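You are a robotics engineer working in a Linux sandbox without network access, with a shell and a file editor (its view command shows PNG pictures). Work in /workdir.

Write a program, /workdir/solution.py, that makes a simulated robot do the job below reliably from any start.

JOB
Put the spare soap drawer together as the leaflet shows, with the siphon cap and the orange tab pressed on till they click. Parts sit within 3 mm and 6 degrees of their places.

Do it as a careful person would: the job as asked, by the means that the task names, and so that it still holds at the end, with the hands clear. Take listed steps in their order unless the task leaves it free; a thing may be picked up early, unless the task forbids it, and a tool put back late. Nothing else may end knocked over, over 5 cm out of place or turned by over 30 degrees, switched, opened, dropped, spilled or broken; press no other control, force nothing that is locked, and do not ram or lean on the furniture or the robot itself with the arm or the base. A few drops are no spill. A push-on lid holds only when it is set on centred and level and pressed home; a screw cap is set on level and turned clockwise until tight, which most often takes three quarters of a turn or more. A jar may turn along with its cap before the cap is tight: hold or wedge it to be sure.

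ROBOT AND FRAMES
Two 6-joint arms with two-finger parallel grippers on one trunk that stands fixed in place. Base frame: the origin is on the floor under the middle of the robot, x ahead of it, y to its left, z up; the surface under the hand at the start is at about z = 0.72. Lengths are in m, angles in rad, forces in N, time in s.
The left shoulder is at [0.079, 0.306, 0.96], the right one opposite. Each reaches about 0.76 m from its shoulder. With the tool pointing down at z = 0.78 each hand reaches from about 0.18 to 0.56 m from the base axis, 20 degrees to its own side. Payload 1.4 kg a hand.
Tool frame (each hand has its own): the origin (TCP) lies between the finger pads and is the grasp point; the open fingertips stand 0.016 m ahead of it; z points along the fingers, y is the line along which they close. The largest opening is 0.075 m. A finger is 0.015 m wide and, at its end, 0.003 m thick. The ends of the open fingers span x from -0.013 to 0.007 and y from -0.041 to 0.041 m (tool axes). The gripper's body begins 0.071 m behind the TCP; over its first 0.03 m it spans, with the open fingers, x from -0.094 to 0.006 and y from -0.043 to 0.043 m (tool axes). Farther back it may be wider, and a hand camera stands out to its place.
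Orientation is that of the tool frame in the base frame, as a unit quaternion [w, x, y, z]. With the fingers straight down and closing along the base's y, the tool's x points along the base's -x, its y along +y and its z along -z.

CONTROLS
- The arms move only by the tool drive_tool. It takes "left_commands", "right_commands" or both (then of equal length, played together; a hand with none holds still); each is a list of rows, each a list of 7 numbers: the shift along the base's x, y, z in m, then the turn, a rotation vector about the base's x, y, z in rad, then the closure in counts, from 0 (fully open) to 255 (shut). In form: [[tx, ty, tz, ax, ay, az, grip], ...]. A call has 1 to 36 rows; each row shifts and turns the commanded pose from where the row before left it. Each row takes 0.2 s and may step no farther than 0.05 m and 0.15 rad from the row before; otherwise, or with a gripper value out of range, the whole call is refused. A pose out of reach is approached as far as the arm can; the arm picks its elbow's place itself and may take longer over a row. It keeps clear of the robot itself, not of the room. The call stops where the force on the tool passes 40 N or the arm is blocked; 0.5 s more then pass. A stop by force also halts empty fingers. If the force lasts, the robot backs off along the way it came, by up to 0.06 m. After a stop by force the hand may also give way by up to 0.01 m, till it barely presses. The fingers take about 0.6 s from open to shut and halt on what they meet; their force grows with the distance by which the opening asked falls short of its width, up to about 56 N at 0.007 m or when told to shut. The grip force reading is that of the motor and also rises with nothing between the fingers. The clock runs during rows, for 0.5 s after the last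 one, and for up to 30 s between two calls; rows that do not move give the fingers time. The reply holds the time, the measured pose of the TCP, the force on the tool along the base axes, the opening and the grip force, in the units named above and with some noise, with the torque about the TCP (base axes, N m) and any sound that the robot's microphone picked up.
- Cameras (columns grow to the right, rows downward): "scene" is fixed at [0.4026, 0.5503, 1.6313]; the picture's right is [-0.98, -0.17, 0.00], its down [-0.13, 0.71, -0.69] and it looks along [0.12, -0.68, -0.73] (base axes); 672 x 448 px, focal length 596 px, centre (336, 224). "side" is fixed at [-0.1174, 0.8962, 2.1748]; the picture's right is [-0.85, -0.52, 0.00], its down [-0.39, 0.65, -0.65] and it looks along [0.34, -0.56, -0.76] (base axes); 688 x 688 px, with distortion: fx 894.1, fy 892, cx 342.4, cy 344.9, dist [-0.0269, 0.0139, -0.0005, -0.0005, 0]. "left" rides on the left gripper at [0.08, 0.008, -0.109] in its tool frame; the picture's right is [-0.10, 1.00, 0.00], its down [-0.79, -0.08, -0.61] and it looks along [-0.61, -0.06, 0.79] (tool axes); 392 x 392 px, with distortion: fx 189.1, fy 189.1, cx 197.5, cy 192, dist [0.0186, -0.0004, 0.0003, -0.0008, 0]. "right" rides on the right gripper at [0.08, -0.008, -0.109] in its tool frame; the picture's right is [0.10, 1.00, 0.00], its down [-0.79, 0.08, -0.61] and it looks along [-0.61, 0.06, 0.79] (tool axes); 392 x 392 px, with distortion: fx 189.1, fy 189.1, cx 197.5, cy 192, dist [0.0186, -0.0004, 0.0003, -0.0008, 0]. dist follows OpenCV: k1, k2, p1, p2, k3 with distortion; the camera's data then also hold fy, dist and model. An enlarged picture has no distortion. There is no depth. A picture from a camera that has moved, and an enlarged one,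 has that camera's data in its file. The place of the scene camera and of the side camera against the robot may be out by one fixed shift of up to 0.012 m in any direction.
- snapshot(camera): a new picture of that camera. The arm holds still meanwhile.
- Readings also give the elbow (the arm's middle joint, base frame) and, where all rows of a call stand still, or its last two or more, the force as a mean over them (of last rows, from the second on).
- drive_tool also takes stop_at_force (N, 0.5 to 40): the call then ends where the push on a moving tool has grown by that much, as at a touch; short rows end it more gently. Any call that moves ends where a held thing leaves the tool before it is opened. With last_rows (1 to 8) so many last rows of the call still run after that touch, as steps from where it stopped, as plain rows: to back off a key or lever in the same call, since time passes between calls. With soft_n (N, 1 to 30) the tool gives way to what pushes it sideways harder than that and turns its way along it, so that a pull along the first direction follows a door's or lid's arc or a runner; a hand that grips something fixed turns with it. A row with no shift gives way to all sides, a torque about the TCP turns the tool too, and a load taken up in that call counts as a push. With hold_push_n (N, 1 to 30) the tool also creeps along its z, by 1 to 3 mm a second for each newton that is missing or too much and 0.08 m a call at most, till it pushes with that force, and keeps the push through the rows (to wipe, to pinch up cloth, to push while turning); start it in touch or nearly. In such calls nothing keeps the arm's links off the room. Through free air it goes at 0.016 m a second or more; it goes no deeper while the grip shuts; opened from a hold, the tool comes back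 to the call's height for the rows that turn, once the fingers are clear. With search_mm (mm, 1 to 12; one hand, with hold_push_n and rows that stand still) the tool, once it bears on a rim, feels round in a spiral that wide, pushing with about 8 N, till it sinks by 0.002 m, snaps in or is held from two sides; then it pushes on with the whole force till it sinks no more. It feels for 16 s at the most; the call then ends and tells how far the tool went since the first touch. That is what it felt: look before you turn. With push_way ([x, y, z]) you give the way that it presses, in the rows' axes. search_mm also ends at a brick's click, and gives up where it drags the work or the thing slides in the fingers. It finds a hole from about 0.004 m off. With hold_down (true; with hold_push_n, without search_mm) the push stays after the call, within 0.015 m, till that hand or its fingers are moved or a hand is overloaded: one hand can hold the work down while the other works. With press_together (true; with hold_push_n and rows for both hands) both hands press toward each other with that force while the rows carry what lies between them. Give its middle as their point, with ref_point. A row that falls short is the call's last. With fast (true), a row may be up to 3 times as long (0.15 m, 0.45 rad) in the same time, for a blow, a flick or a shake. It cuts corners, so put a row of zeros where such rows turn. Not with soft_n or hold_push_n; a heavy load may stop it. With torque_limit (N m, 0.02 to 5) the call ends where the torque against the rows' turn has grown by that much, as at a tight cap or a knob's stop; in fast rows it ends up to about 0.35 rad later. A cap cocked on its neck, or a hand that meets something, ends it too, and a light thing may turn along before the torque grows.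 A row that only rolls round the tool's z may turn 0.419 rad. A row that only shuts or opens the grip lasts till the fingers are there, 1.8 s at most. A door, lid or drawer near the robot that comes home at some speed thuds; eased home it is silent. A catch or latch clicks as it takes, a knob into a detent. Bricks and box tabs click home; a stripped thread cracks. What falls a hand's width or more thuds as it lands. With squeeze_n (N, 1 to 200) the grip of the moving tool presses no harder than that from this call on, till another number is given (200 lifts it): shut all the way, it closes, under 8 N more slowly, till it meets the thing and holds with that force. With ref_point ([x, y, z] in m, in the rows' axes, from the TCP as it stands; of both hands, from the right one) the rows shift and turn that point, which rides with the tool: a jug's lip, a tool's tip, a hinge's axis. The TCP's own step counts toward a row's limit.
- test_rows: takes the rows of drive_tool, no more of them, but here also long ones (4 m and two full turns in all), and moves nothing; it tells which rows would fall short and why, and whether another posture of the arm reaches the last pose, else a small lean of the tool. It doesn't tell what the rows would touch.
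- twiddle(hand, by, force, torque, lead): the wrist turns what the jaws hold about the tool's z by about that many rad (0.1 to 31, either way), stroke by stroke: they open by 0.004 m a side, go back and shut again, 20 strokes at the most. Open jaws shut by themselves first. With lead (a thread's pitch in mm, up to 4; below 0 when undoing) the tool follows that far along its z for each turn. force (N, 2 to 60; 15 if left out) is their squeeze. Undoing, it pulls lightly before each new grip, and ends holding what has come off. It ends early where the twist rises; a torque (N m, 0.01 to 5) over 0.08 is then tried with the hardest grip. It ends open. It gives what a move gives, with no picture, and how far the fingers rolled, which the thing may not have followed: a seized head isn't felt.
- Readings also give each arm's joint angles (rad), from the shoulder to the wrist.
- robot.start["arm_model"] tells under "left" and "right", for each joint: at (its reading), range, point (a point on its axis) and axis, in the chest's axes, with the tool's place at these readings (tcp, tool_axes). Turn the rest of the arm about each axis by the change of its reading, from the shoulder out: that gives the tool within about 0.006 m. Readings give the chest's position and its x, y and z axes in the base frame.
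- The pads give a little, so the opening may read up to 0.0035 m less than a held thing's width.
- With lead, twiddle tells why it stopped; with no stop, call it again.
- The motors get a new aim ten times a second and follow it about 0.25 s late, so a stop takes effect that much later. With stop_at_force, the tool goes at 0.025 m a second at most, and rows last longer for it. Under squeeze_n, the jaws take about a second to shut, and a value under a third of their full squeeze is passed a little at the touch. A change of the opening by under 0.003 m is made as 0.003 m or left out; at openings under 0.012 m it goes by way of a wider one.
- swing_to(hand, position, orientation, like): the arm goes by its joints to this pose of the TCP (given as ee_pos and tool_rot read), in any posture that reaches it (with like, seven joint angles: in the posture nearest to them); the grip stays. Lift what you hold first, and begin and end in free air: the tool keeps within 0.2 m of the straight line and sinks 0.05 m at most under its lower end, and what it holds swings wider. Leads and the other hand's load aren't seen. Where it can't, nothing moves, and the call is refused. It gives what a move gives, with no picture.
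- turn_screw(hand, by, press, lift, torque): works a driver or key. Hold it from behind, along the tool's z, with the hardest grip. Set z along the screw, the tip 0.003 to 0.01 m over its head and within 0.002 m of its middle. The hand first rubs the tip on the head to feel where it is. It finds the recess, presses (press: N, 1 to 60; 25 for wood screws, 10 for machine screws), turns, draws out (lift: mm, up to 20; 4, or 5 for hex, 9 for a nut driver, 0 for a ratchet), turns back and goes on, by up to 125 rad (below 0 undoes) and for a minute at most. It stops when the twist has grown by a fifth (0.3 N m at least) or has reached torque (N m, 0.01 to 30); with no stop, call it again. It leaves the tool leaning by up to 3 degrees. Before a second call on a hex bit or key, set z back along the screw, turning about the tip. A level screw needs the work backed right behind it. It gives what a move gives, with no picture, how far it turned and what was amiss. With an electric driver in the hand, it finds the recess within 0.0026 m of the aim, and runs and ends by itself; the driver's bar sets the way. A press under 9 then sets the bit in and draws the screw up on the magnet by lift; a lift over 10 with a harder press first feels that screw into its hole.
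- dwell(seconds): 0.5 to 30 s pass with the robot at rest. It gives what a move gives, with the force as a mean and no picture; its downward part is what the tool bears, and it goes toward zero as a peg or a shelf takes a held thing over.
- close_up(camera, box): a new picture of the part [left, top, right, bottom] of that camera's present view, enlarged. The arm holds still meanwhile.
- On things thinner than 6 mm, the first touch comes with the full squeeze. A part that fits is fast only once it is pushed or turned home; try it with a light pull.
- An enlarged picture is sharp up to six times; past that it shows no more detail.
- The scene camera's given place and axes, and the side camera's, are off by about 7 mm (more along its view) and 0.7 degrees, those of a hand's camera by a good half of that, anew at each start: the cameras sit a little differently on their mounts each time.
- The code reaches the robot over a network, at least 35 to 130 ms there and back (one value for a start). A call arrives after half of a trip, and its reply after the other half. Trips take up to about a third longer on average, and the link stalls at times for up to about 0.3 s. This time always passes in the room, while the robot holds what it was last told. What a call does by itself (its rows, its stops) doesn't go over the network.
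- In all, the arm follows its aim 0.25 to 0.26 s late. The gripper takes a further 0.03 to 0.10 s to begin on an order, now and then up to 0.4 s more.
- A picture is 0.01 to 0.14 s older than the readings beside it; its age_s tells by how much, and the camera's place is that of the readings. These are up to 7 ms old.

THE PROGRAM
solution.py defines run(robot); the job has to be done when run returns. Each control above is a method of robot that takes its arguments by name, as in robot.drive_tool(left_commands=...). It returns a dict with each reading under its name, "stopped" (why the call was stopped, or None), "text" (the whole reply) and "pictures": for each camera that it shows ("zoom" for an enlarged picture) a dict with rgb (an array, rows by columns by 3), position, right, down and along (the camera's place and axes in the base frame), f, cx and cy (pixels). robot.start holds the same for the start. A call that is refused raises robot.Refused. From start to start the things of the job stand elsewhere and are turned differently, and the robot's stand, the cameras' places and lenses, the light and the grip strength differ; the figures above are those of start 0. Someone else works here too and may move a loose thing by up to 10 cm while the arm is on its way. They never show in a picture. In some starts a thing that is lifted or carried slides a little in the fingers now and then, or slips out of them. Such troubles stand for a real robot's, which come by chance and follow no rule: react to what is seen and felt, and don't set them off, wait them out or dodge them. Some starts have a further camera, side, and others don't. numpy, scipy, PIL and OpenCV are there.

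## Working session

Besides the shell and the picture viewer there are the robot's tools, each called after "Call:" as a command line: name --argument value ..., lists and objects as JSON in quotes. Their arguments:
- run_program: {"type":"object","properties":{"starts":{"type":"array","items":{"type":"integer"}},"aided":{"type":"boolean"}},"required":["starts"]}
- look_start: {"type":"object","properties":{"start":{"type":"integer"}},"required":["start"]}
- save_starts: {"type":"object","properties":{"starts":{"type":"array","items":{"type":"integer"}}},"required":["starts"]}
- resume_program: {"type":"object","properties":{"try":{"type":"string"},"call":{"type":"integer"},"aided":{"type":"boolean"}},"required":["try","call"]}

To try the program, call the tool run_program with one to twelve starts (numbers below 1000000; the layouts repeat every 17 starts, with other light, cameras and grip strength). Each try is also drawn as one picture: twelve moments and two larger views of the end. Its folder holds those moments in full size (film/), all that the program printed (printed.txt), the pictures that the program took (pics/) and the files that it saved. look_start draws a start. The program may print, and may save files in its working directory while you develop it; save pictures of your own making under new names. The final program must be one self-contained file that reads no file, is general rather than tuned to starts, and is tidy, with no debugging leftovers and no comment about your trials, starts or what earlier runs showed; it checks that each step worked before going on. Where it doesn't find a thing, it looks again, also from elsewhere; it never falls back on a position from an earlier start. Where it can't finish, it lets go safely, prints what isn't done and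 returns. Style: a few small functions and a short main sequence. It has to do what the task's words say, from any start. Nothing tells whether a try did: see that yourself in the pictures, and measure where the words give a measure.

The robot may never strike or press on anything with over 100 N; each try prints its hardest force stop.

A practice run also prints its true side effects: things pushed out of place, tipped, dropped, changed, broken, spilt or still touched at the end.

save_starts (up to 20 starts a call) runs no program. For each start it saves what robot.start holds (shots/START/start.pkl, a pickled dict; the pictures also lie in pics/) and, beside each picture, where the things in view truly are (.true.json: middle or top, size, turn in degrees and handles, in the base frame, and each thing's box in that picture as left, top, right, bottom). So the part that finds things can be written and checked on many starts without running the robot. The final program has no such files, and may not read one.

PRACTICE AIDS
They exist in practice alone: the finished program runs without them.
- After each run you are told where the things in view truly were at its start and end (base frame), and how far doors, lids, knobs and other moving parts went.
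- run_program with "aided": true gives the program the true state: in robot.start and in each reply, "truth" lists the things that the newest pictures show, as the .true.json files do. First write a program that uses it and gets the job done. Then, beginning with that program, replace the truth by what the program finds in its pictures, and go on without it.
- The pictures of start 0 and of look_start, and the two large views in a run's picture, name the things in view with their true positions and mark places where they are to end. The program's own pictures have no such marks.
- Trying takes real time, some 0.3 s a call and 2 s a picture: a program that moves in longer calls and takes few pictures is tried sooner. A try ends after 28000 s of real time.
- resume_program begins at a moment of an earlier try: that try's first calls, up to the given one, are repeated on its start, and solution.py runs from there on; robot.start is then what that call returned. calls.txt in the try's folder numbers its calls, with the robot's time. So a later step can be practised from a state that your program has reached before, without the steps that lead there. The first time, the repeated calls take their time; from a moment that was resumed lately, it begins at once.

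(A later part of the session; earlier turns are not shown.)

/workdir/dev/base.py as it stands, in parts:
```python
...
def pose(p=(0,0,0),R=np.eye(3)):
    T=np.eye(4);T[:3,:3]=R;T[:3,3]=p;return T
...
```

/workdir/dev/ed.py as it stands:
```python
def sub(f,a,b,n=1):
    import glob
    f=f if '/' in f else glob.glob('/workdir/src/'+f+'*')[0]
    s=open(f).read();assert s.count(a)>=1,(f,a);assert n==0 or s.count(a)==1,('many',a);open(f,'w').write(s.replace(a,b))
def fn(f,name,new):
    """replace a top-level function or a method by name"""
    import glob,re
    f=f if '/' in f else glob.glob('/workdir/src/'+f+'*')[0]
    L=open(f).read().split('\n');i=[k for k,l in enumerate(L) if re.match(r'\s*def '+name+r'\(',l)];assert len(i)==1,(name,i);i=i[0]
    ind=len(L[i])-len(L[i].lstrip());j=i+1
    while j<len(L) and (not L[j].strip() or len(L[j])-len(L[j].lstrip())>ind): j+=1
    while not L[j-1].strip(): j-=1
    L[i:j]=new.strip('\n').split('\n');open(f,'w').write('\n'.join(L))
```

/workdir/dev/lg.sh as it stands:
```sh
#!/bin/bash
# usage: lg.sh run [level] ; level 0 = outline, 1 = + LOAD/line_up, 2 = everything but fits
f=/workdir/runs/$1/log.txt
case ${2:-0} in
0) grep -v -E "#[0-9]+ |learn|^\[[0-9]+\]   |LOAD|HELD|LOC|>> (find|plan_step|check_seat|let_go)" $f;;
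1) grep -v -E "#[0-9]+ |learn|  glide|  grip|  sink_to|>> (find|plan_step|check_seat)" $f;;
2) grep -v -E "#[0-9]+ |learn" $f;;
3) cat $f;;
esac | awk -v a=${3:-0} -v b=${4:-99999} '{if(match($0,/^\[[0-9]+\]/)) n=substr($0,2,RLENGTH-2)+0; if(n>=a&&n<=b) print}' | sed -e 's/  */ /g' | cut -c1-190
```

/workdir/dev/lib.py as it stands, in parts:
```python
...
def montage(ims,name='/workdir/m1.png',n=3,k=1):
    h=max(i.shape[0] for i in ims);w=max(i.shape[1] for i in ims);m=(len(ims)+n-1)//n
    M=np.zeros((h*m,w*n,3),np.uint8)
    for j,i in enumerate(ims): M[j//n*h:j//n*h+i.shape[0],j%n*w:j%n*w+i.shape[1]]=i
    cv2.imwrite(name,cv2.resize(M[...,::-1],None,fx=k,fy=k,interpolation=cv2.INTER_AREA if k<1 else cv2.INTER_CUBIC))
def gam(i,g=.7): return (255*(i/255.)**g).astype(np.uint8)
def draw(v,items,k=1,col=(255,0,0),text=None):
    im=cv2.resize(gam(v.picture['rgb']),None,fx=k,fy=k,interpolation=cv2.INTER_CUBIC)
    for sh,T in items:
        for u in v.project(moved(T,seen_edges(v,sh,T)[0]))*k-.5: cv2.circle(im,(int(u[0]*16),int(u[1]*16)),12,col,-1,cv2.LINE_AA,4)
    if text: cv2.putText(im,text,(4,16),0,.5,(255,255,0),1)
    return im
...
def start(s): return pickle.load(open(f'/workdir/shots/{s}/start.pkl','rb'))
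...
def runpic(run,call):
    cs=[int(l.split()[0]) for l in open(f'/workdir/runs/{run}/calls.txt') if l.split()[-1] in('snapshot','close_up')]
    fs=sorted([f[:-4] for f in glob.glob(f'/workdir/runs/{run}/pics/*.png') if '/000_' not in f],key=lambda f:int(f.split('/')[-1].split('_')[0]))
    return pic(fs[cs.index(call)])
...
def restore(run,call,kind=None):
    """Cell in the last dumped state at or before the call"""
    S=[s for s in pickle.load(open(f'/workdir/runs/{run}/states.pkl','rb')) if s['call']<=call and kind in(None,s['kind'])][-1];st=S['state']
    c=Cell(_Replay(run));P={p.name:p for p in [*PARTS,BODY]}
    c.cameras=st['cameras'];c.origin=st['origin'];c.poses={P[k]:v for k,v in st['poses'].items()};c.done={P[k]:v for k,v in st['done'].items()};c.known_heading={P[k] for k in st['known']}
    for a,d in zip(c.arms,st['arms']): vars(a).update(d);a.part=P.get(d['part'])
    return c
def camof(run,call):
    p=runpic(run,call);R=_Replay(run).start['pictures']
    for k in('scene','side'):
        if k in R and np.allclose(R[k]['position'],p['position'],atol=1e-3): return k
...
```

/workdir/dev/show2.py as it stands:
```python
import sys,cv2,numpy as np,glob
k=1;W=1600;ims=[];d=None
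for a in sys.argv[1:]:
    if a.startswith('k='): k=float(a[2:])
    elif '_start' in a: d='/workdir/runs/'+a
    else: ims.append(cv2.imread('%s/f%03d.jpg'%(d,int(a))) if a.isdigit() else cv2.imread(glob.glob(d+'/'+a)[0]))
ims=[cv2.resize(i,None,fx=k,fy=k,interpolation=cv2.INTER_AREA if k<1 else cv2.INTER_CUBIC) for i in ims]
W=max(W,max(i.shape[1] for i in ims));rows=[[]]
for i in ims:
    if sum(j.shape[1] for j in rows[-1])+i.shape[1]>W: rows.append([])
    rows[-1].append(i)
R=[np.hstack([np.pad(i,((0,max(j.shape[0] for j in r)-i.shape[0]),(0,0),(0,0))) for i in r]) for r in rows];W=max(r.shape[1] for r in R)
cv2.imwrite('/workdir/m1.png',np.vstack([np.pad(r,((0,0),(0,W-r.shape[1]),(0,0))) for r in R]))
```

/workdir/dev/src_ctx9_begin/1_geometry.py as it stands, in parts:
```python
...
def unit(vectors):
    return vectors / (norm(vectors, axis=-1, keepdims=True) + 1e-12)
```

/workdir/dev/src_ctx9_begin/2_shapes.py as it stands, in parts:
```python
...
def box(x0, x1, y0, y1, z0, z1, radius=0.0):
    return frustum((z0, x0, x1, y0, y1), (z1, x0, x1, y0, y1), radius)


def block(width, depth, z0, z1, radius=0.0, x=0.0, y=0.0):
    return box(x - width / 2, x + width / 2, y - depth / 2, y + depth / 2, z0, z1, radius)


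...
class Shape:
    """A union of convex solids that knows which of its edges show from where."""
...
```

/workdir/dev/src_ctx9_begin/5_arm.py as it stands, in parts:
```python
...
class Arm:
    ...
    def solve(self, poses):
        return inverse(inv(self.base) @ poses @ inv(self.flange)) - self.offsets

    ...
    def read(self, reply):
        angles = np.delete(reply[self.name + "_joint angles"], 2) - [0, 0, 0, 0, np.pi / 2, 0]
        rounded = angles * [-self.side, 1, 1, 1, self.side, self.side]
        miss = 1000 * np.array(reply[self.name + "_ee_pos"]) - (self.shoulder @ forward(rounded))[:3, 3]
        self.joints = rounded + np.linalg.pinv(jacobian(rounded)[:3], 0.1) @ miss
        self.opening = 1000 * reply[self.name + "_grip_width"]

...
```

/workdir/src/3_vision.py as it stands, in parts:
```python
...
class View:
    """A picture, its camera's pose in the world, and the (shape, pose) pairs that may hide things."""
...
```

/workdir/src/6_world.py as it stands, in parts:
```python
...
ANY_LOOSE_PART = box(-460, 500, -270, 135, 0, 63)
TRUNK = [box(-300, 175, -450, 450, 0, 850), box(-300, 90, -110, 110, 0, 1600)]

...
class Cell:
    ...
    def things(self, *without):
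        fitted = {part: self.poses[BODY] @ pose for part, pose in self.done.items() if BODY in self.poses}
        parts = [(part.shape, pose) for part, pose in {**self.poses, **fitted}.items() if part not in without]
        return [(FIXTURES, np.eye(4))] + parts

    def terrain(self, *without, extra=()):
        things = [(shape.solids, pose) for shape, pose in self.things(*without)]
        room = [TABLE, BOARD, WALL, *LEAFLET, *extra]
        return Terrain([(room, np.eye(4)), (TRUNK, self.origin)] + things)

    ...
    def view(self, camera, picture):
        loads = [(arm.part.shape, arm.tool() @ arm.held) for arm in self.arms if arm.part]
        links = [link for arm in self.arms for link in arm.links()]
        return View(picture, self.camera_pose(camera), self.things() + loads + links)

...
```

```bash
cd /workdir && cat > dev/trunkfit.py <<'E'
exec(open('/workdir/dev/lib.py').read())
V=[]
for r in sorted(glob.glob('/workdir/runs/041_start*')):
    run=r.split('/')[-1];c=restore(run,60,'adv')
    for cam in c.cameras: V.append(View(c.robot.start['pictures'][cam],inv(c.origin)@c.cameras[cam]))
def ray(v,u):
    d=v.pose[:3,:3]@np.r_[(np.array(u)-v.centre)/v.focal,1];return v.pose[:3,3],unit(d)
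def tri(*R):
    A=sum(np.eye(3)-np.outer(d,d) for o,d in R);return np.linalg.solve(A,sum((np.eye(3)-np.outer(d,d))@o for o,d in R))
sc,sd=V[-2:]
if sc.size[0]==688: sc,sd=sd,sc
for a,b in (((213,378),(446,765)),((318,445),(513,707)),((216,405),(446,777))):
    print(tri(ray(sd,np.array(a)/.8),ray(sc,(np.array(b)-[0,550])/.8)))
E
python3 dev/trunkfit.py; grep -n "LINKS" -A6 src/5_arm.py | head -24
```

```text
[170.43 421.35 845.05]
[-83.56 433.64 858.33]
[158.25 433.72 797.58]
8:LINKS = [Shape([block(76, 84, -50, 305)]), Shape([box(-40, 285, -44, 44, 10, 100)]),
9-         Shape([box(-38, 98, -38, 38, -112, 20)]),
10-         Shape([box(-97, 7, -44, 44, -101, -55), block(70, 70, -166, -101, x=-44), box(0, 70, -11, 11, -126, -112)]),
11-         Shape([block(24, 24, -24, -2)])]
12-HAND_SPINE = [(0, 0, 0), (80, 0, -110), (-44, 0, -166), (-44, 0, -240)]
13-HAND_FLANKS = [(x, y, -60) for x in (0, -88) for y in (-55, 55)]
14-
--
116:        return [*zip(LINKS, [*poses, self.camera()]), (fingers(round(self.opening)), self.tool())]
117-
118-    def hull(self):
119-        """Points on the outside of the hand and of what it holds, in the tool frame."""
120-        load = [moved(self.held, self.part.shape.points[::4])] if self.part else []
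121-        return np.vstack([hand_hull(round(self.opening), self.side)] + load)
122-
```

```bash
cd /workdir && cat >> dev/trunkfit.py <<'E'
sh=Shape([box(-85,165,-430,430,800,850),block(50,50,850,1600,x=0)])
montage([cv2.resize(draw(v,[(sh,np.eye(4))]),(400,400) if v.size[0]==688 else (400,267),interpolation=cv2.INTER_AREA) for v in V[:24] if v.size[0]==688][:8]+[cv2.resize(draw(v,[(sh,np.eye(4))]),(400,267),interpolation=cv2.INTER_AREA) for v in V if v.size[0]!=688][-4:],n=4)
E
python3 dev/trunkfit.py
```

```text
[170.43 421.35 845.05]
[-83.56 433.64 858.33]
[158.25 433.72 797.58]
```

View /workdir/m1.png

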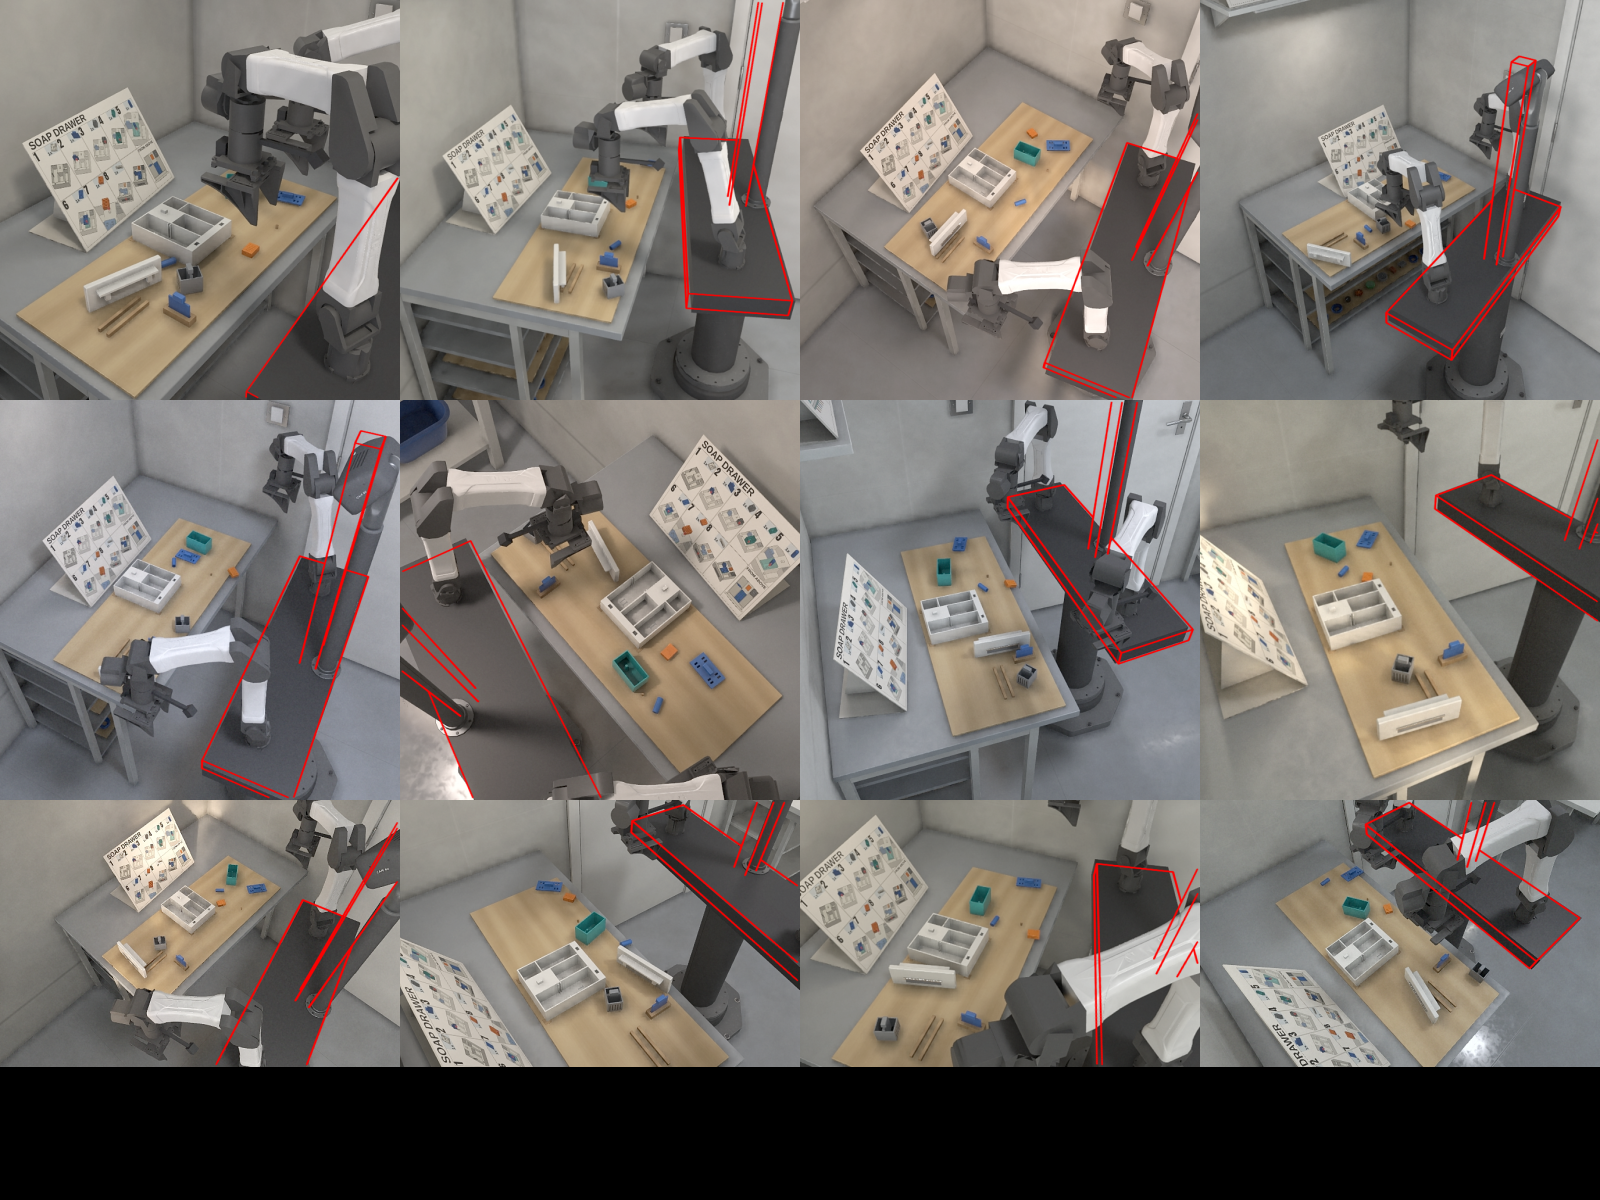

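```bash
cd /workdir && python3 - <<'E'
exec(open('dev/ed.py').read())
sub('6','''TRUNK = [box(-300, 175, -450, 450, 0, 850), box(-300, 90, -110, 110, 0, 1600)]''',
'''TRUNK = Shape([box(-90, 175, -445, 445, 790, 852), block(56, 56, 852, 1400, x=-55), box(-130, 90, -120, 120, 1400, 1640)])''')
sub('6','''(TRUNK, self.origin)] + things)''','''(TRUNK.solids, self.origin)] + things)''')
sub('6','''self.things() + loads + links)''','''self.things() + loads + links + [(TRUNK, self.origin)])''')
E
grep -n TRUNK src/*.py | cut -c1-60; awk 'length>120' src/*.py; dev/lg.sh 041_start405 1 473 720 | cut -c1-150
```

```text
src/6_world.py:7:TRUNK = Shape([box(-90, 175, -445, 445, 790
src/6_world.py:89:        return Terrain([(room, np.eye(4)),
src/6_world.py:107:        return View(picture, self.camera_
TRUNK = Shape([box(-90, 175, -445, 445, 790, 852), block(56, 56, 852, 1400, x=-55), box(-130, 90, -120, 120, 1400, 1640)])
[473] << check_seat tab MISFIT [-0. 0.1 0.7 0. 0.5 0.4]
[473] ADV panel t=2127
[475] >> check_heading panel
[478] << plan_step left tilt 66 w 14.0 cost 10.1 [ 81.89 -156.12 0. ] q [-0.3 0.67 2.31 -0.87 0.48 0.26]
[478] >> take
Trying again: the panel is not where it was.
[495] ADV panel t=2204
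[521] << find panel [-327.95 -175.65 8.31] 116.8
[521] >> check_heading panel
Trying again: no hand gets the panel to its place.
[524] ADV panel t=2447
[547] << find panel [-340.33 -163.18 9.87] -63.0
[547] >> check_heading panel
Trying again: no hand gets the panel to its place.
[550] ADV panel t=2662
[573] << find panel [-341.04 -148.5 9.05] -63.2
[573] >> check_heading panel
[576] << plan_step right tilt 66 w 14.0 cost 3.8 None q [ 0.59 1.47 0.75 -0.12 0.68 -0.85]
[576] >> take
Trying again: the fingers did not close on the panel as planned.
[602] ADV panel t=2956
[627] << find panel [-363.2 -168.83 12.85] 116.8
[627] >> check_heading panel
[630] << plan_step left tilt 70 w 14.0 cost 10.6 [ -80.83 -176.69 0. ] q [ 0.22 0.96 2.18 -1. -0.83 1.01]
[630] >> take
[659] << find panel [-359.94 -162.15 14.27] 116.6
Trying again: something was moved meanwhile.
[659] ADV panel t=3446
[661] >> check_heading panel
Trying again: no hand gets the panel to its place.
[664] ADV panel t=3467
[687] << find panel [-360.74 -162.3 13.93] -63.3
[687] >> check_heading panel
[690] << plan_step right tilt 68 w 14.0 cost 3.6 None q [ 0.64 1.42 0.88 -0.29 0.61 -0.94]
[690] >> take
[707] HELD f801 0.71/0.57/0.53 0.71 237 [-0. 0.2 -0.1 0.2 -0.1 0.1] open 13.4 
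[707] >> seat right
[710] HELD f802 0.48/0.82/0.54 0.82 247 [-1.1 -0.3 -4.9 -0.6 0.6 -0. ] open 13.2 
[712] CATCHUP [-0.27 -1.2 -0.06] [ 0.01 0.01 -0.04 -0.34 0. 0.01]
[715] LOC f809 0.64/0.59/0.63 0.64 1215 [ 0.8 -1.6 -0.2 0.1 0.1 -0. ]
[715] HELD+ f810 0.80/0.81/0.81 0.81 781 [ 0.2 -0.1 -0.1 -0.1 -0.2 -0.2] open 13.2 
[715] LOAD panel vs entry [ 6.4 -5.5 36.5 -0.1 -1.5 -0.1]
```

```bash
cd /workdir && grep "find panel \[" runs/041_start405/log.txt | head -2; dev/lg.sh 041_start405 3 475 496 | cut -c1-150
```

```text
[66] << find panel [-368.03 -159.78   34.46] -71.5
[521] << find panel [-327.95 -175.65    8.31] 116.8
[475] #411 has_left fit body 0.78 2228 [ 0.1 0.1 -0. 0.1 0.2 0.1]
[475] #412 has_left fit panel 0.87 660 [ 0.1 -0. -0.3 0.1 -0.4 -0.1]
[475] >> check_heading panel
[478] #413 examine search panel 0.83 328 [ 0.1 -0.3 0.1 -0. -0. 3.5]
[478] #414 examine search panel 0.55 480 [-19.1 -6.3 1.3 -0.4 1.1 3.5]
[478] #415 examine search panel 0.83 332 [-1. -1. 1.9 -0.1 -0. 3.5]
[478] #416 examine search panel 0.54 530 [-26. -12.2 14.7 -3. 4. 2.4]
[478] >> plan_step panel
[478] << plan_step left tilt 66 w 14.0 cost 10.1 [ 81.89 -156.12 0. ] q [-0.3 0.67 2.31 -0.87 0.48 0.26]
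[478] >> take
[482] #417 has_left fit body 0.83 2340 [ 0.3 0.1 -0.1 0.1 0. 0.1]
[482] #418 has_left fit panel 0.88 429 [ 0.1 -0.3 -0.1 0.1 -0.3 0. ]
[483] grip calls 1 30.0 ->30.4
[484] #419 sight search panel 0.75 115 [ 0.6 -2. -0.8 -0. -0.1 3.9]
[485] glide calls 1 by [0.1 2. 3.8] miss [ 0.4 1. 0.3 0.1 -0.1 0.1]
[486] #420 sight search panel 0.78 119 [ 0.2 -0.6 -0.3 -0.2 -0.1 3.9]
[487] glide calls 1 by [ -0.4 -1.1 -23.5] miss [-0.4 -0.8 -0.9 -0. 0.1 -0.2]
[488] glide calls 1 by [ 0.3 0.8 -6.1] miss [ 1. 0.3 -0.1 0.1 -0.1 -0.2]
[488] sink_to calls 0 by 0.1 short -0.1
[489] #421 sight search panel 0.79 181 [-6. -2.8 -1. -0. 0. 8.6]
[490] glide calls 1 by [-6.3 -3.2 6.2] miss [ 0.8 1.2 -0.6 0. -0. 0. ]
[491] glide calls 1 by [-0.9 -1.2 -6.4] miss [-0.4 -0.2 -0.3 -0. 0. 0.2]
[491] sink_to calls 0 by 0.3 short -0.3
[492] #422 sight search panel 0.72 181 [-4.4 -7.8 -0. 0.2 -0.3 8.5]
[493] glide calls 1 by [-3.7 -8.1 7.2] miss [ 1.6 -0.3 -1.8 -0.1 -0.2 -0.5]
[494] glide calls 1 by [-1.6 0.4 -5.2] miss [ 0.4 2.1 1.5 0.5 -0.1 -0. ]
[494] sink_to calls 0 by -1.5 short 1.5
[495] #423 sight search panel 0.42 149 [ 3.1 -0.6 1.9 -0.1 0.2 1.5]
Trying again: the panel is not where it was.
[495] ADV panel t=2204
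```

```bash
cd /workdir && python3 - <<'E'
exec(open('dev/ed.py').read())
sub('6','''TRUNK = Shape([box(-90, 175, -445, 445, 790, 852), block(56, 56, 852, 1400, x=-55), box(-130, 90, -120, 120, 1400, 1640)])''',
'''TRUNK = Shape([block(265, 890, 790, 852, x=42), block(56, 56, 852, 1400, x=-55), block(220, 240, 1400, 1640, x=-20)])''')
E
python3 dev/show2.py 041_start405 413 418 419 420 421 422 423 k=0.95
```

```text
(no output)
```

View /workdir/m1.png

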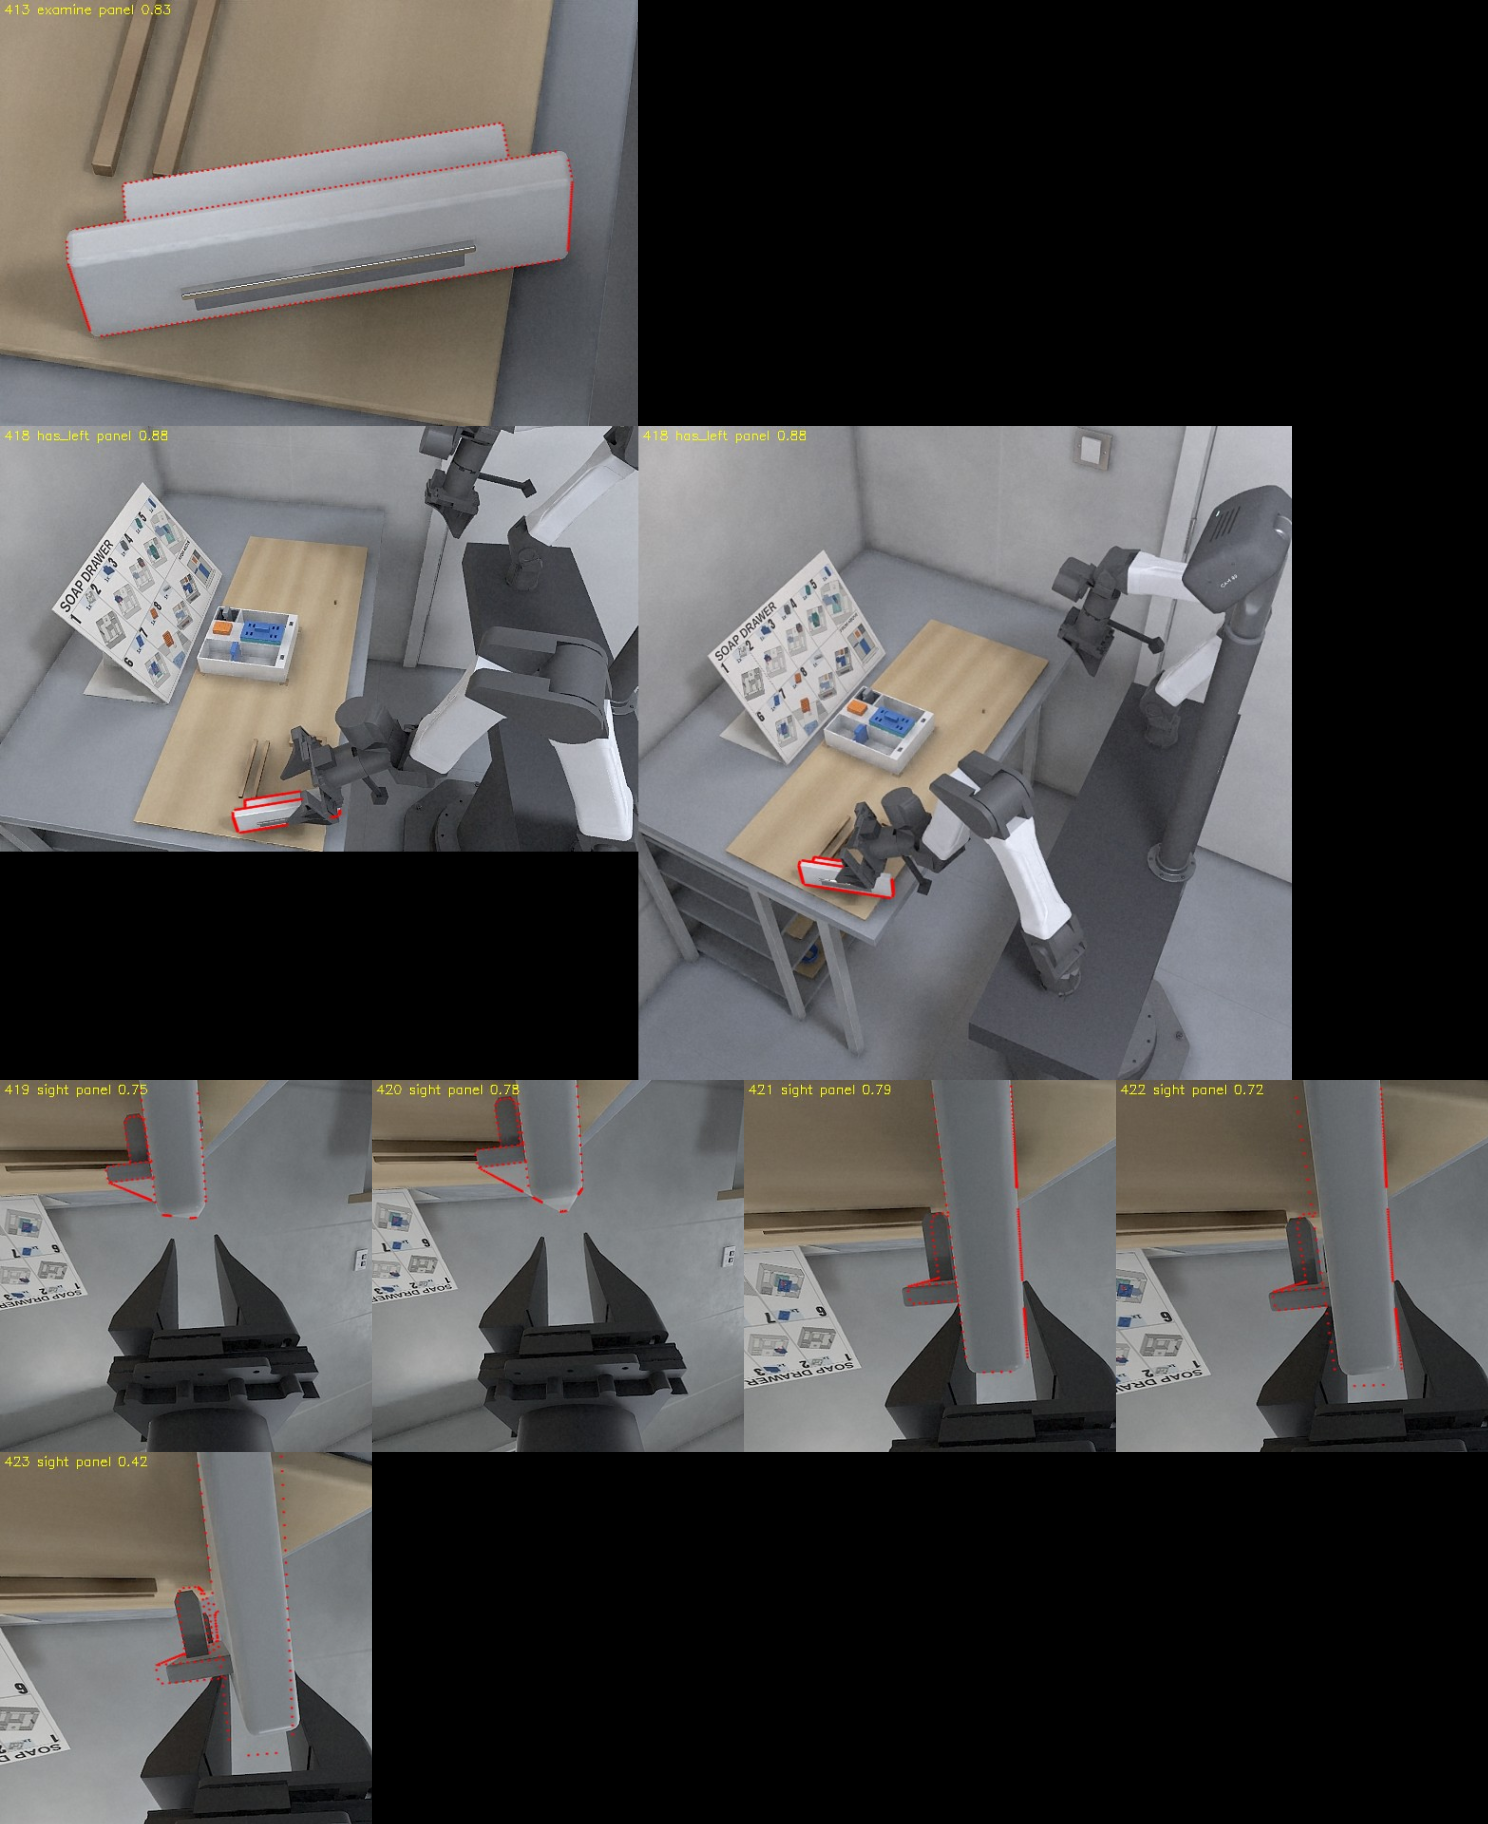

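```bash
cd /workdir && sed -n 495,503p runs/041_start405/calls.txt;  dev/lg.sh 041_start405 3 495 501 | cut -c1-150; python3 - <<'E'
exec(open('dev/lib.py').read())
run='041_start405'
cs=[int(l.split()[0]) for l in open(f'/workdir/runs/{run}/calls.txt') if l.split()[-1]=='snapshot']
ims=[]
for c in cs:
    if 480<c<712 and camof(run,c)=='scene':
        im=gam(runpic(run,c)['rgb'])[290:448,180:440].copy();im=cv2.resize(im,None,fx=1.5,fy=1.5);cv2.putText(im,str(c),(4,16),0,.6,(255,255,0),2);ims.append(im)
montage(ims[:12],n=4)
E
```

```text
495 1074.2 s close_up
496 1074.8 s snapshot
497 1074.9 s snapshot
498 1077.4 s drive_tool
499 1085.2 s drive_tool
500 1086.4 s drive_tool
501 1086.4 s snapshot
502 1086.5 s snapshot
503 1091.0 s close_up
[495] #423 sight search panel 0.42 149 [ 3.1 -0.6 1.9 -0.1 0.2 1.5]
Trying again: the panel is not where it was.
[495] ADV panel t=2204
[497] #424 has_left fit body 0.82 2336 [ 0.3 0.1 -0.1 0.1 0. 0.1]
[497] >> find panel
[498] glide calls 1 by [ 0. 0. 25.] miss [-0.6 -0.5 1.1 0.1 -0. 0.1]
```

View /workdir/m1.png

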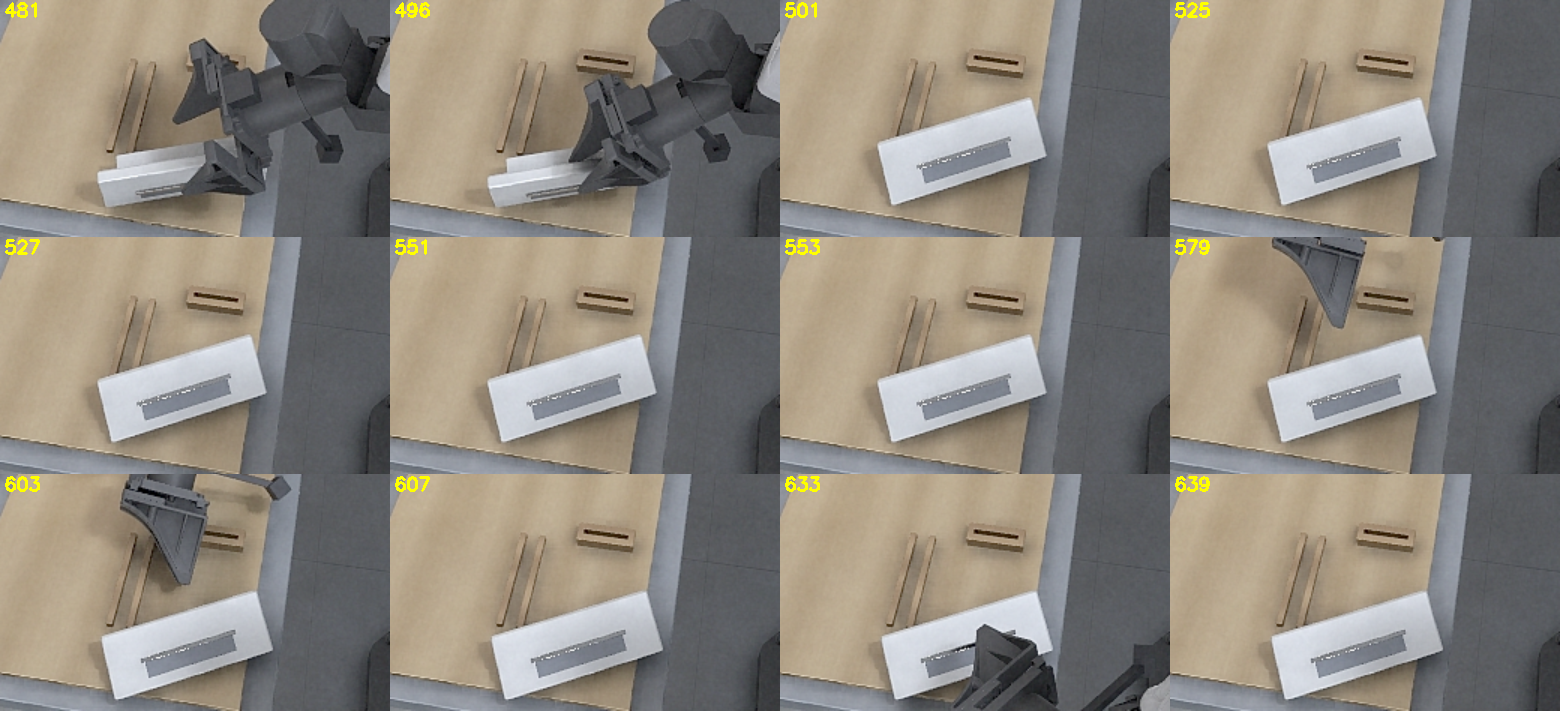

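```bash
cd /workdir && cat > dev/sightstat.py <<'E'
import glob,collections,re,sys
import numpy as np
np.set_printoptions(precision=1,suppress=True,linewidth=170)
D=collections.defaultdict(list)
for f in sorted(sum((glob.glob('/workdir/runs/%s_start*/log.txt'%r) for r in sys.argv[1:]),[])):
    cur=None
    for l in open(f):
        if '>> take' in l: cur=[];where=(f.split('/')[3],l.split()[0])
        elif cur is not None and ' sight search' in l:
            v=np.array(re.findall(r'-?[\d.]+',l.split('[')[2]),float);v[5]=abs(v[5])-4;cur.append(np.r_[float(l.split()[5]),v]);part=l.split()[4]
        elif cur is not None and ('HELD' in l or 'ADV' in l or '>> drag' in l):
            if cur: D[part].append((where,np.array(cur)))
            cur=None
for p,T in D.items():
    print(p,len(T),'n sights',collections.Counter(len(t) for _,t in T))
    y=np.array([abs(np.cumsum(t[:,6])).max() for _,t in T]);print('   yaw drift 50/90/max',np.percentile(y,[50,90,100]),'late shift',np.percentile([np.linalg.norm(t[1:,1:4],axis=1).max() for _,t in T if len(t)>1],[50,90,100]),'min score',np.percentile([100*t[:,0].min() for _,t in T],[0,10,50]))
    print('   ',[(w,len(t),round(k,1)) for (w,t),k in zip(T,y.tolist()) if len(t)>4 or k>3.5])
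E
python3 dev/sightstat.py 033 036 039 041
```

```text
gate 41 n sights Counter({3: 37, 4: 4})
   yaw drift 50/90/max [0.6 1.6 3.2] late shift [0.9 1.7 5.8] min score [56. 71. 83.]
    []
sieve 61 n sights Counter({3: 46, 4: 9, 1: 3, 6: 2, 2: 1})
   yaw drift 50/90/max [0.4 0.7 3.9] late shift [1.1 2.  2.4] min score [27. 63. 73.]
    [(('033_start51', '[152]'), 6, 0.4), (('039_start307', '[233]'), 6, 0.7), (('039_start314', '[142]'), 1, 3.9)]
cup 56 n sights Counter({3: 51, 4: 5})
   yaw drift 50/90/max [0.2 0.3 3.7] late shift [0.8 1.6 3.5] min score [67.  76.  81.5]
    [(('039_start302', '[126]'), 4, 3.7)]
cap 68 n sights Counter({3: 51, 4: 11, 2: 4, 5: 2})
   yaw drift 50/90/max [0.6 2.4 8.4] late shift [ 2.   2.9 15.9] min score [31.  83.2 91. ]
    [(('033_start79', '[290]'), 3, 4.2), (('039_start300', '[253]'), 4, 8.4), (('041_start403', '[243]'), 5, 1.1), (('041_start403', '[415]'), 3, 7.9), (('041_start408', '[210]'), 5, 0.8)]
grid 40 n sights Counter({3: 34, 4: 4, 2: 2})
   yaw drift 50/90/max [0.2 0.4 5.7] late shift [ 0.9  1.8 15.3] min score [16.  75.8 88. ]
    [(('039_start306', '[291]'), 2, 5.7)]
tab 48 n sights Counter({3: 31, 4: 14, 5: 2, 6: 1})
   yaw drift 50/90/max [0.9 3.6 7.5] late shift [1.4 2.6 6.4] min score [50.  71.7 80.5]
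    [(('033_start69', '[618]'), 5, 7.5), (('036_start73', '[552]'), 6, 2.9), (('036_start75', '[520]'), 3, 4.0), (('036_start87', '[425]'), 5, 3.4), (('041_start404', '[401]'), 4, 4.6), (('041_start409', '[515]'), 3, 5.5), (('041_start409', '[537]'), 4, 7.5)]
panel 59 n sights Counter({3: 40, 4: 14, 5: 5})
   yaw drift 50/90/max [ 0.3  2.7 10. ] late shift [1.6 5.  9. ] min score [42.  60.6 78. ]
    [(('033_start69', '[791]'), 5, 6.8), (('036_start73', '[723]'), 4, 10.0), (('036_start73', '[758]'), 5, 9.2), (('039_start314', '[505]'), 5, 0.9), (('041_start405', '[478]'), 5, 8.9), (('041_start405', '[576]'), 5, 4.3)]
body 16 n sights Counter({3: 11, 2: 3, 5: 1, 4: 1})
   yaw drift 50/90/max [0.2 0.3 0.4] late shift [1.2 2.5 3. ] min score [71.  79.  82.5]
    [(('036_start75', '[591]'), 5, 0.1)]
```

```bash
cd /workdir && cat src/4_parts.py
```

```text
# ---------------------------------------------------------------- the parts

TOOL_DOWN = frame((0, 0, 0), -Y, -X, -Z)
PADS = shift(z=9.0)
PAD = np.array([(x, 0, z) for x in (-4.5, -1.5, 1.5, 4.5) for z in np.arange(-7.5, 14, 3)])
Grasps = namedtuple("Grasps", "poses widths costs")


def grasps_on(axis, *bounds):
    """Tool poses that close along an axis on the box x0, x1, y0, y1, z0, z1; small pad areas cost more."""
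    low, high = np.reshape(bounds, (3, 2)).T
    spots = [[(a + b) / 2] if closing else np.linspace(a, b, min(7, int((b - a) / 2) + 1))
             for a, b, closing in zip(low, high, axis)]
    x, y, z, tilt, flip = (g.ravel() for g in np.meshgrid(*spots, np.arange(0, 360, 3) * DEG, (0, np.pi)))
    level = frame((0, 0, 0), np.roll(axis, 2), axis, np.roll(axis, 1))
    poses = shift(x, y, z) @ level @ turn(Y, tilt) @ turn(Z, flip) @ inv(PADS)
    pad = moved(poses, PAD)
    area = ((pad > low) & (pad < high)).all(2).sum(1)
    return Grasps(poses[area >= 4], np.full((area >= 4).sum(), (high - low) @ axis), 12 / area[area >= 4])


def some(grasps, chosen):
    return Grasps(*(field[chosen] for field in grasps))


def lying(shape, axis, degrees):
    """The shape tipped about a level axis, lying at the origin."""
    tipped = turn(axis, degrees * DEG)
    return shift(*-moved(tipped, shape.middle)[:2], -moved(tipped, shape.corners)[:, 2].min()) @ tipped


@dataclass(eq=False)
class Part:
    name: str
    shape: Shape
    place: np.ndarray               # its pose on the base, which is the drawer body unless given
    rise: float                     # it starts to enter this far above its place
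    fall: float                     # and may slide this much of the way by itself
    grips: list                     # arguments for grasps_on
    rests: list                     # arguments for lying, the usual way first
    rescue_grips: tuple = ()        # further grips for when it has tipped over
    turns: int = 2                  # how many headings are alike
    weight: float = 0.5
    apron: float = 0.0              # how far it hangs down beside the body before it enters
    base: object = None
    clicks: bool = False

    def __post_init__(self):
        self.symmetries = turn(Z, np.arange(self.turns) * 2 * np.pi / self.turns)
        self.rests = np.array([lying(self.shape, *rest) for rest in self.rests])
        self.levers = np.r_[1, 1, 1, 20, 20, 0.4 * np.ptp(self.shape.corners[:, :2], axis=0).max()]

    def tipped(self, pose):
        return bool(pose[2, :3] @ self.rests[0][2, :3] < 0.9)

    def turned_round(self, pose):
        """The pose that looks most like this one: a round part end for end, any other back to front."""
        return pose @ shift(*self.shape.middle) @ turn(Y if self.turns > 2 else Z, np.pi) @ shift(*-self.shape.middle)


FIXTURES = Shape([block(24, 70, 0, 19, x=-220, y=-170), block(120, 8, 0, 9, x=-290, y=-68),
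                  block(120, 8, 0, 9, x=-290, y=-92), rod(3, 0, 12, 180, -170)], "orange")
BODY = Part("drawer body", Shape(body_solids()), np.eye(4), rise=0, fall=0, turns=1,
            grips=[(X, x, x + 3, -68, -35, 34, 49) for x in (-80, -21.75, 77)], rests=[(X, 0)], weight=1.0)
GATE = Part("gate", Shape(gate_solids(), "blue"), shift(-49.5, 20, 3.8), rise=46, fall=27,
            grips=[(X, -13, 13, -5, 5, 48, 60), (Y, -12, 12, -6, 6, 48, 60)], rests=[(X, 0), (X, 84)])
SIEVE = Part("sieve", Shape(sieve_solids()), shift(56, 66.5, 3.8), rise=46, fall=39,
             grips=[(X, -12, 12, -5, 5, 51, 62), (Y, -11, 11, -6, 6, 51, 62), (X, -20.4, 20.4, -24, 24, 30, 43)],
             rests=[(X, 0), (X, 90), (Y, 90), (X, 135)],
             rescue_grips=[(X, -20.4, 20.4, -22, 22, 5, 42), (Y, -18, 18, -24.9, 24.9, 5, 42)])
CUP = Part("cup", Shape(cup_solids(), "teal"), shift(6.5, -29.5, 3.8), rise=46, fall=27, turns=1,
           grips=[(X, -24.4, 24.4, -42, 42, 42, 56)],
           rests=[(X, 0), (Y, 90), (Y, -90), (X, 90), (X, -90), (X, 180)],
           rescue_grips=[(X, -24.4, 24.4, -42, 42, 4, 54), (Z, -24, 24, -45, 45, 0, 56)])
CAP = Part("cap", Shape(cap_solids(), "blue"), shift(0, 16, 8.7), rise=27, fall=18, turns=24,
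           grips=[(X, -8, 8, -3, 3, 21, 39), (Z, -5, 5, -4, 5, 0, 41)], rests=[(X, 90), (X, 0)],
           base=CUP, clicks=True)
GRID = Part("grid", Shape(grid_solids(), "blue"), shift(0, 0, 50.6), rise=5.4, fall=0,
            grips=[(X, -6, 6, -15, 15, 9, 21), (Y, -5, 5, -16, 16, 9, 21)], rests=[(X, 0), (Y, 180), (Y, 146)],
            base=CUP)
TAB = Part("tab", Shape(tab_solids(), "orange"), shift(6.5, 62, 50), rise=8, fall=3,
           grips=[(X, -14, 14, -18, 18, 1, 13), (Y, -13, 13, -19, 19, 1, 13)],
           rests=[(X, 0), (X, 180), (X, 90), (Y, 90)], clicks=True)
PANEL = Part("panel", Shape(panel_solids()), shift(0, -95.6, 1.5), rise=21.5, fall=6, turns=1,
             grips=[(Y, -60, 60, -14, 0, 54, 66)], rests=[(X, 0), (X, 90), (X, -67)],
             rescue_grips=[(Z, -45, 45, 2, 19.6, 48.5, 53.7)], weight=1.5, apron=27)
PARTS = [GATE, SIEVE, CUP, CAP, GRID, TAB, PANEL]
```

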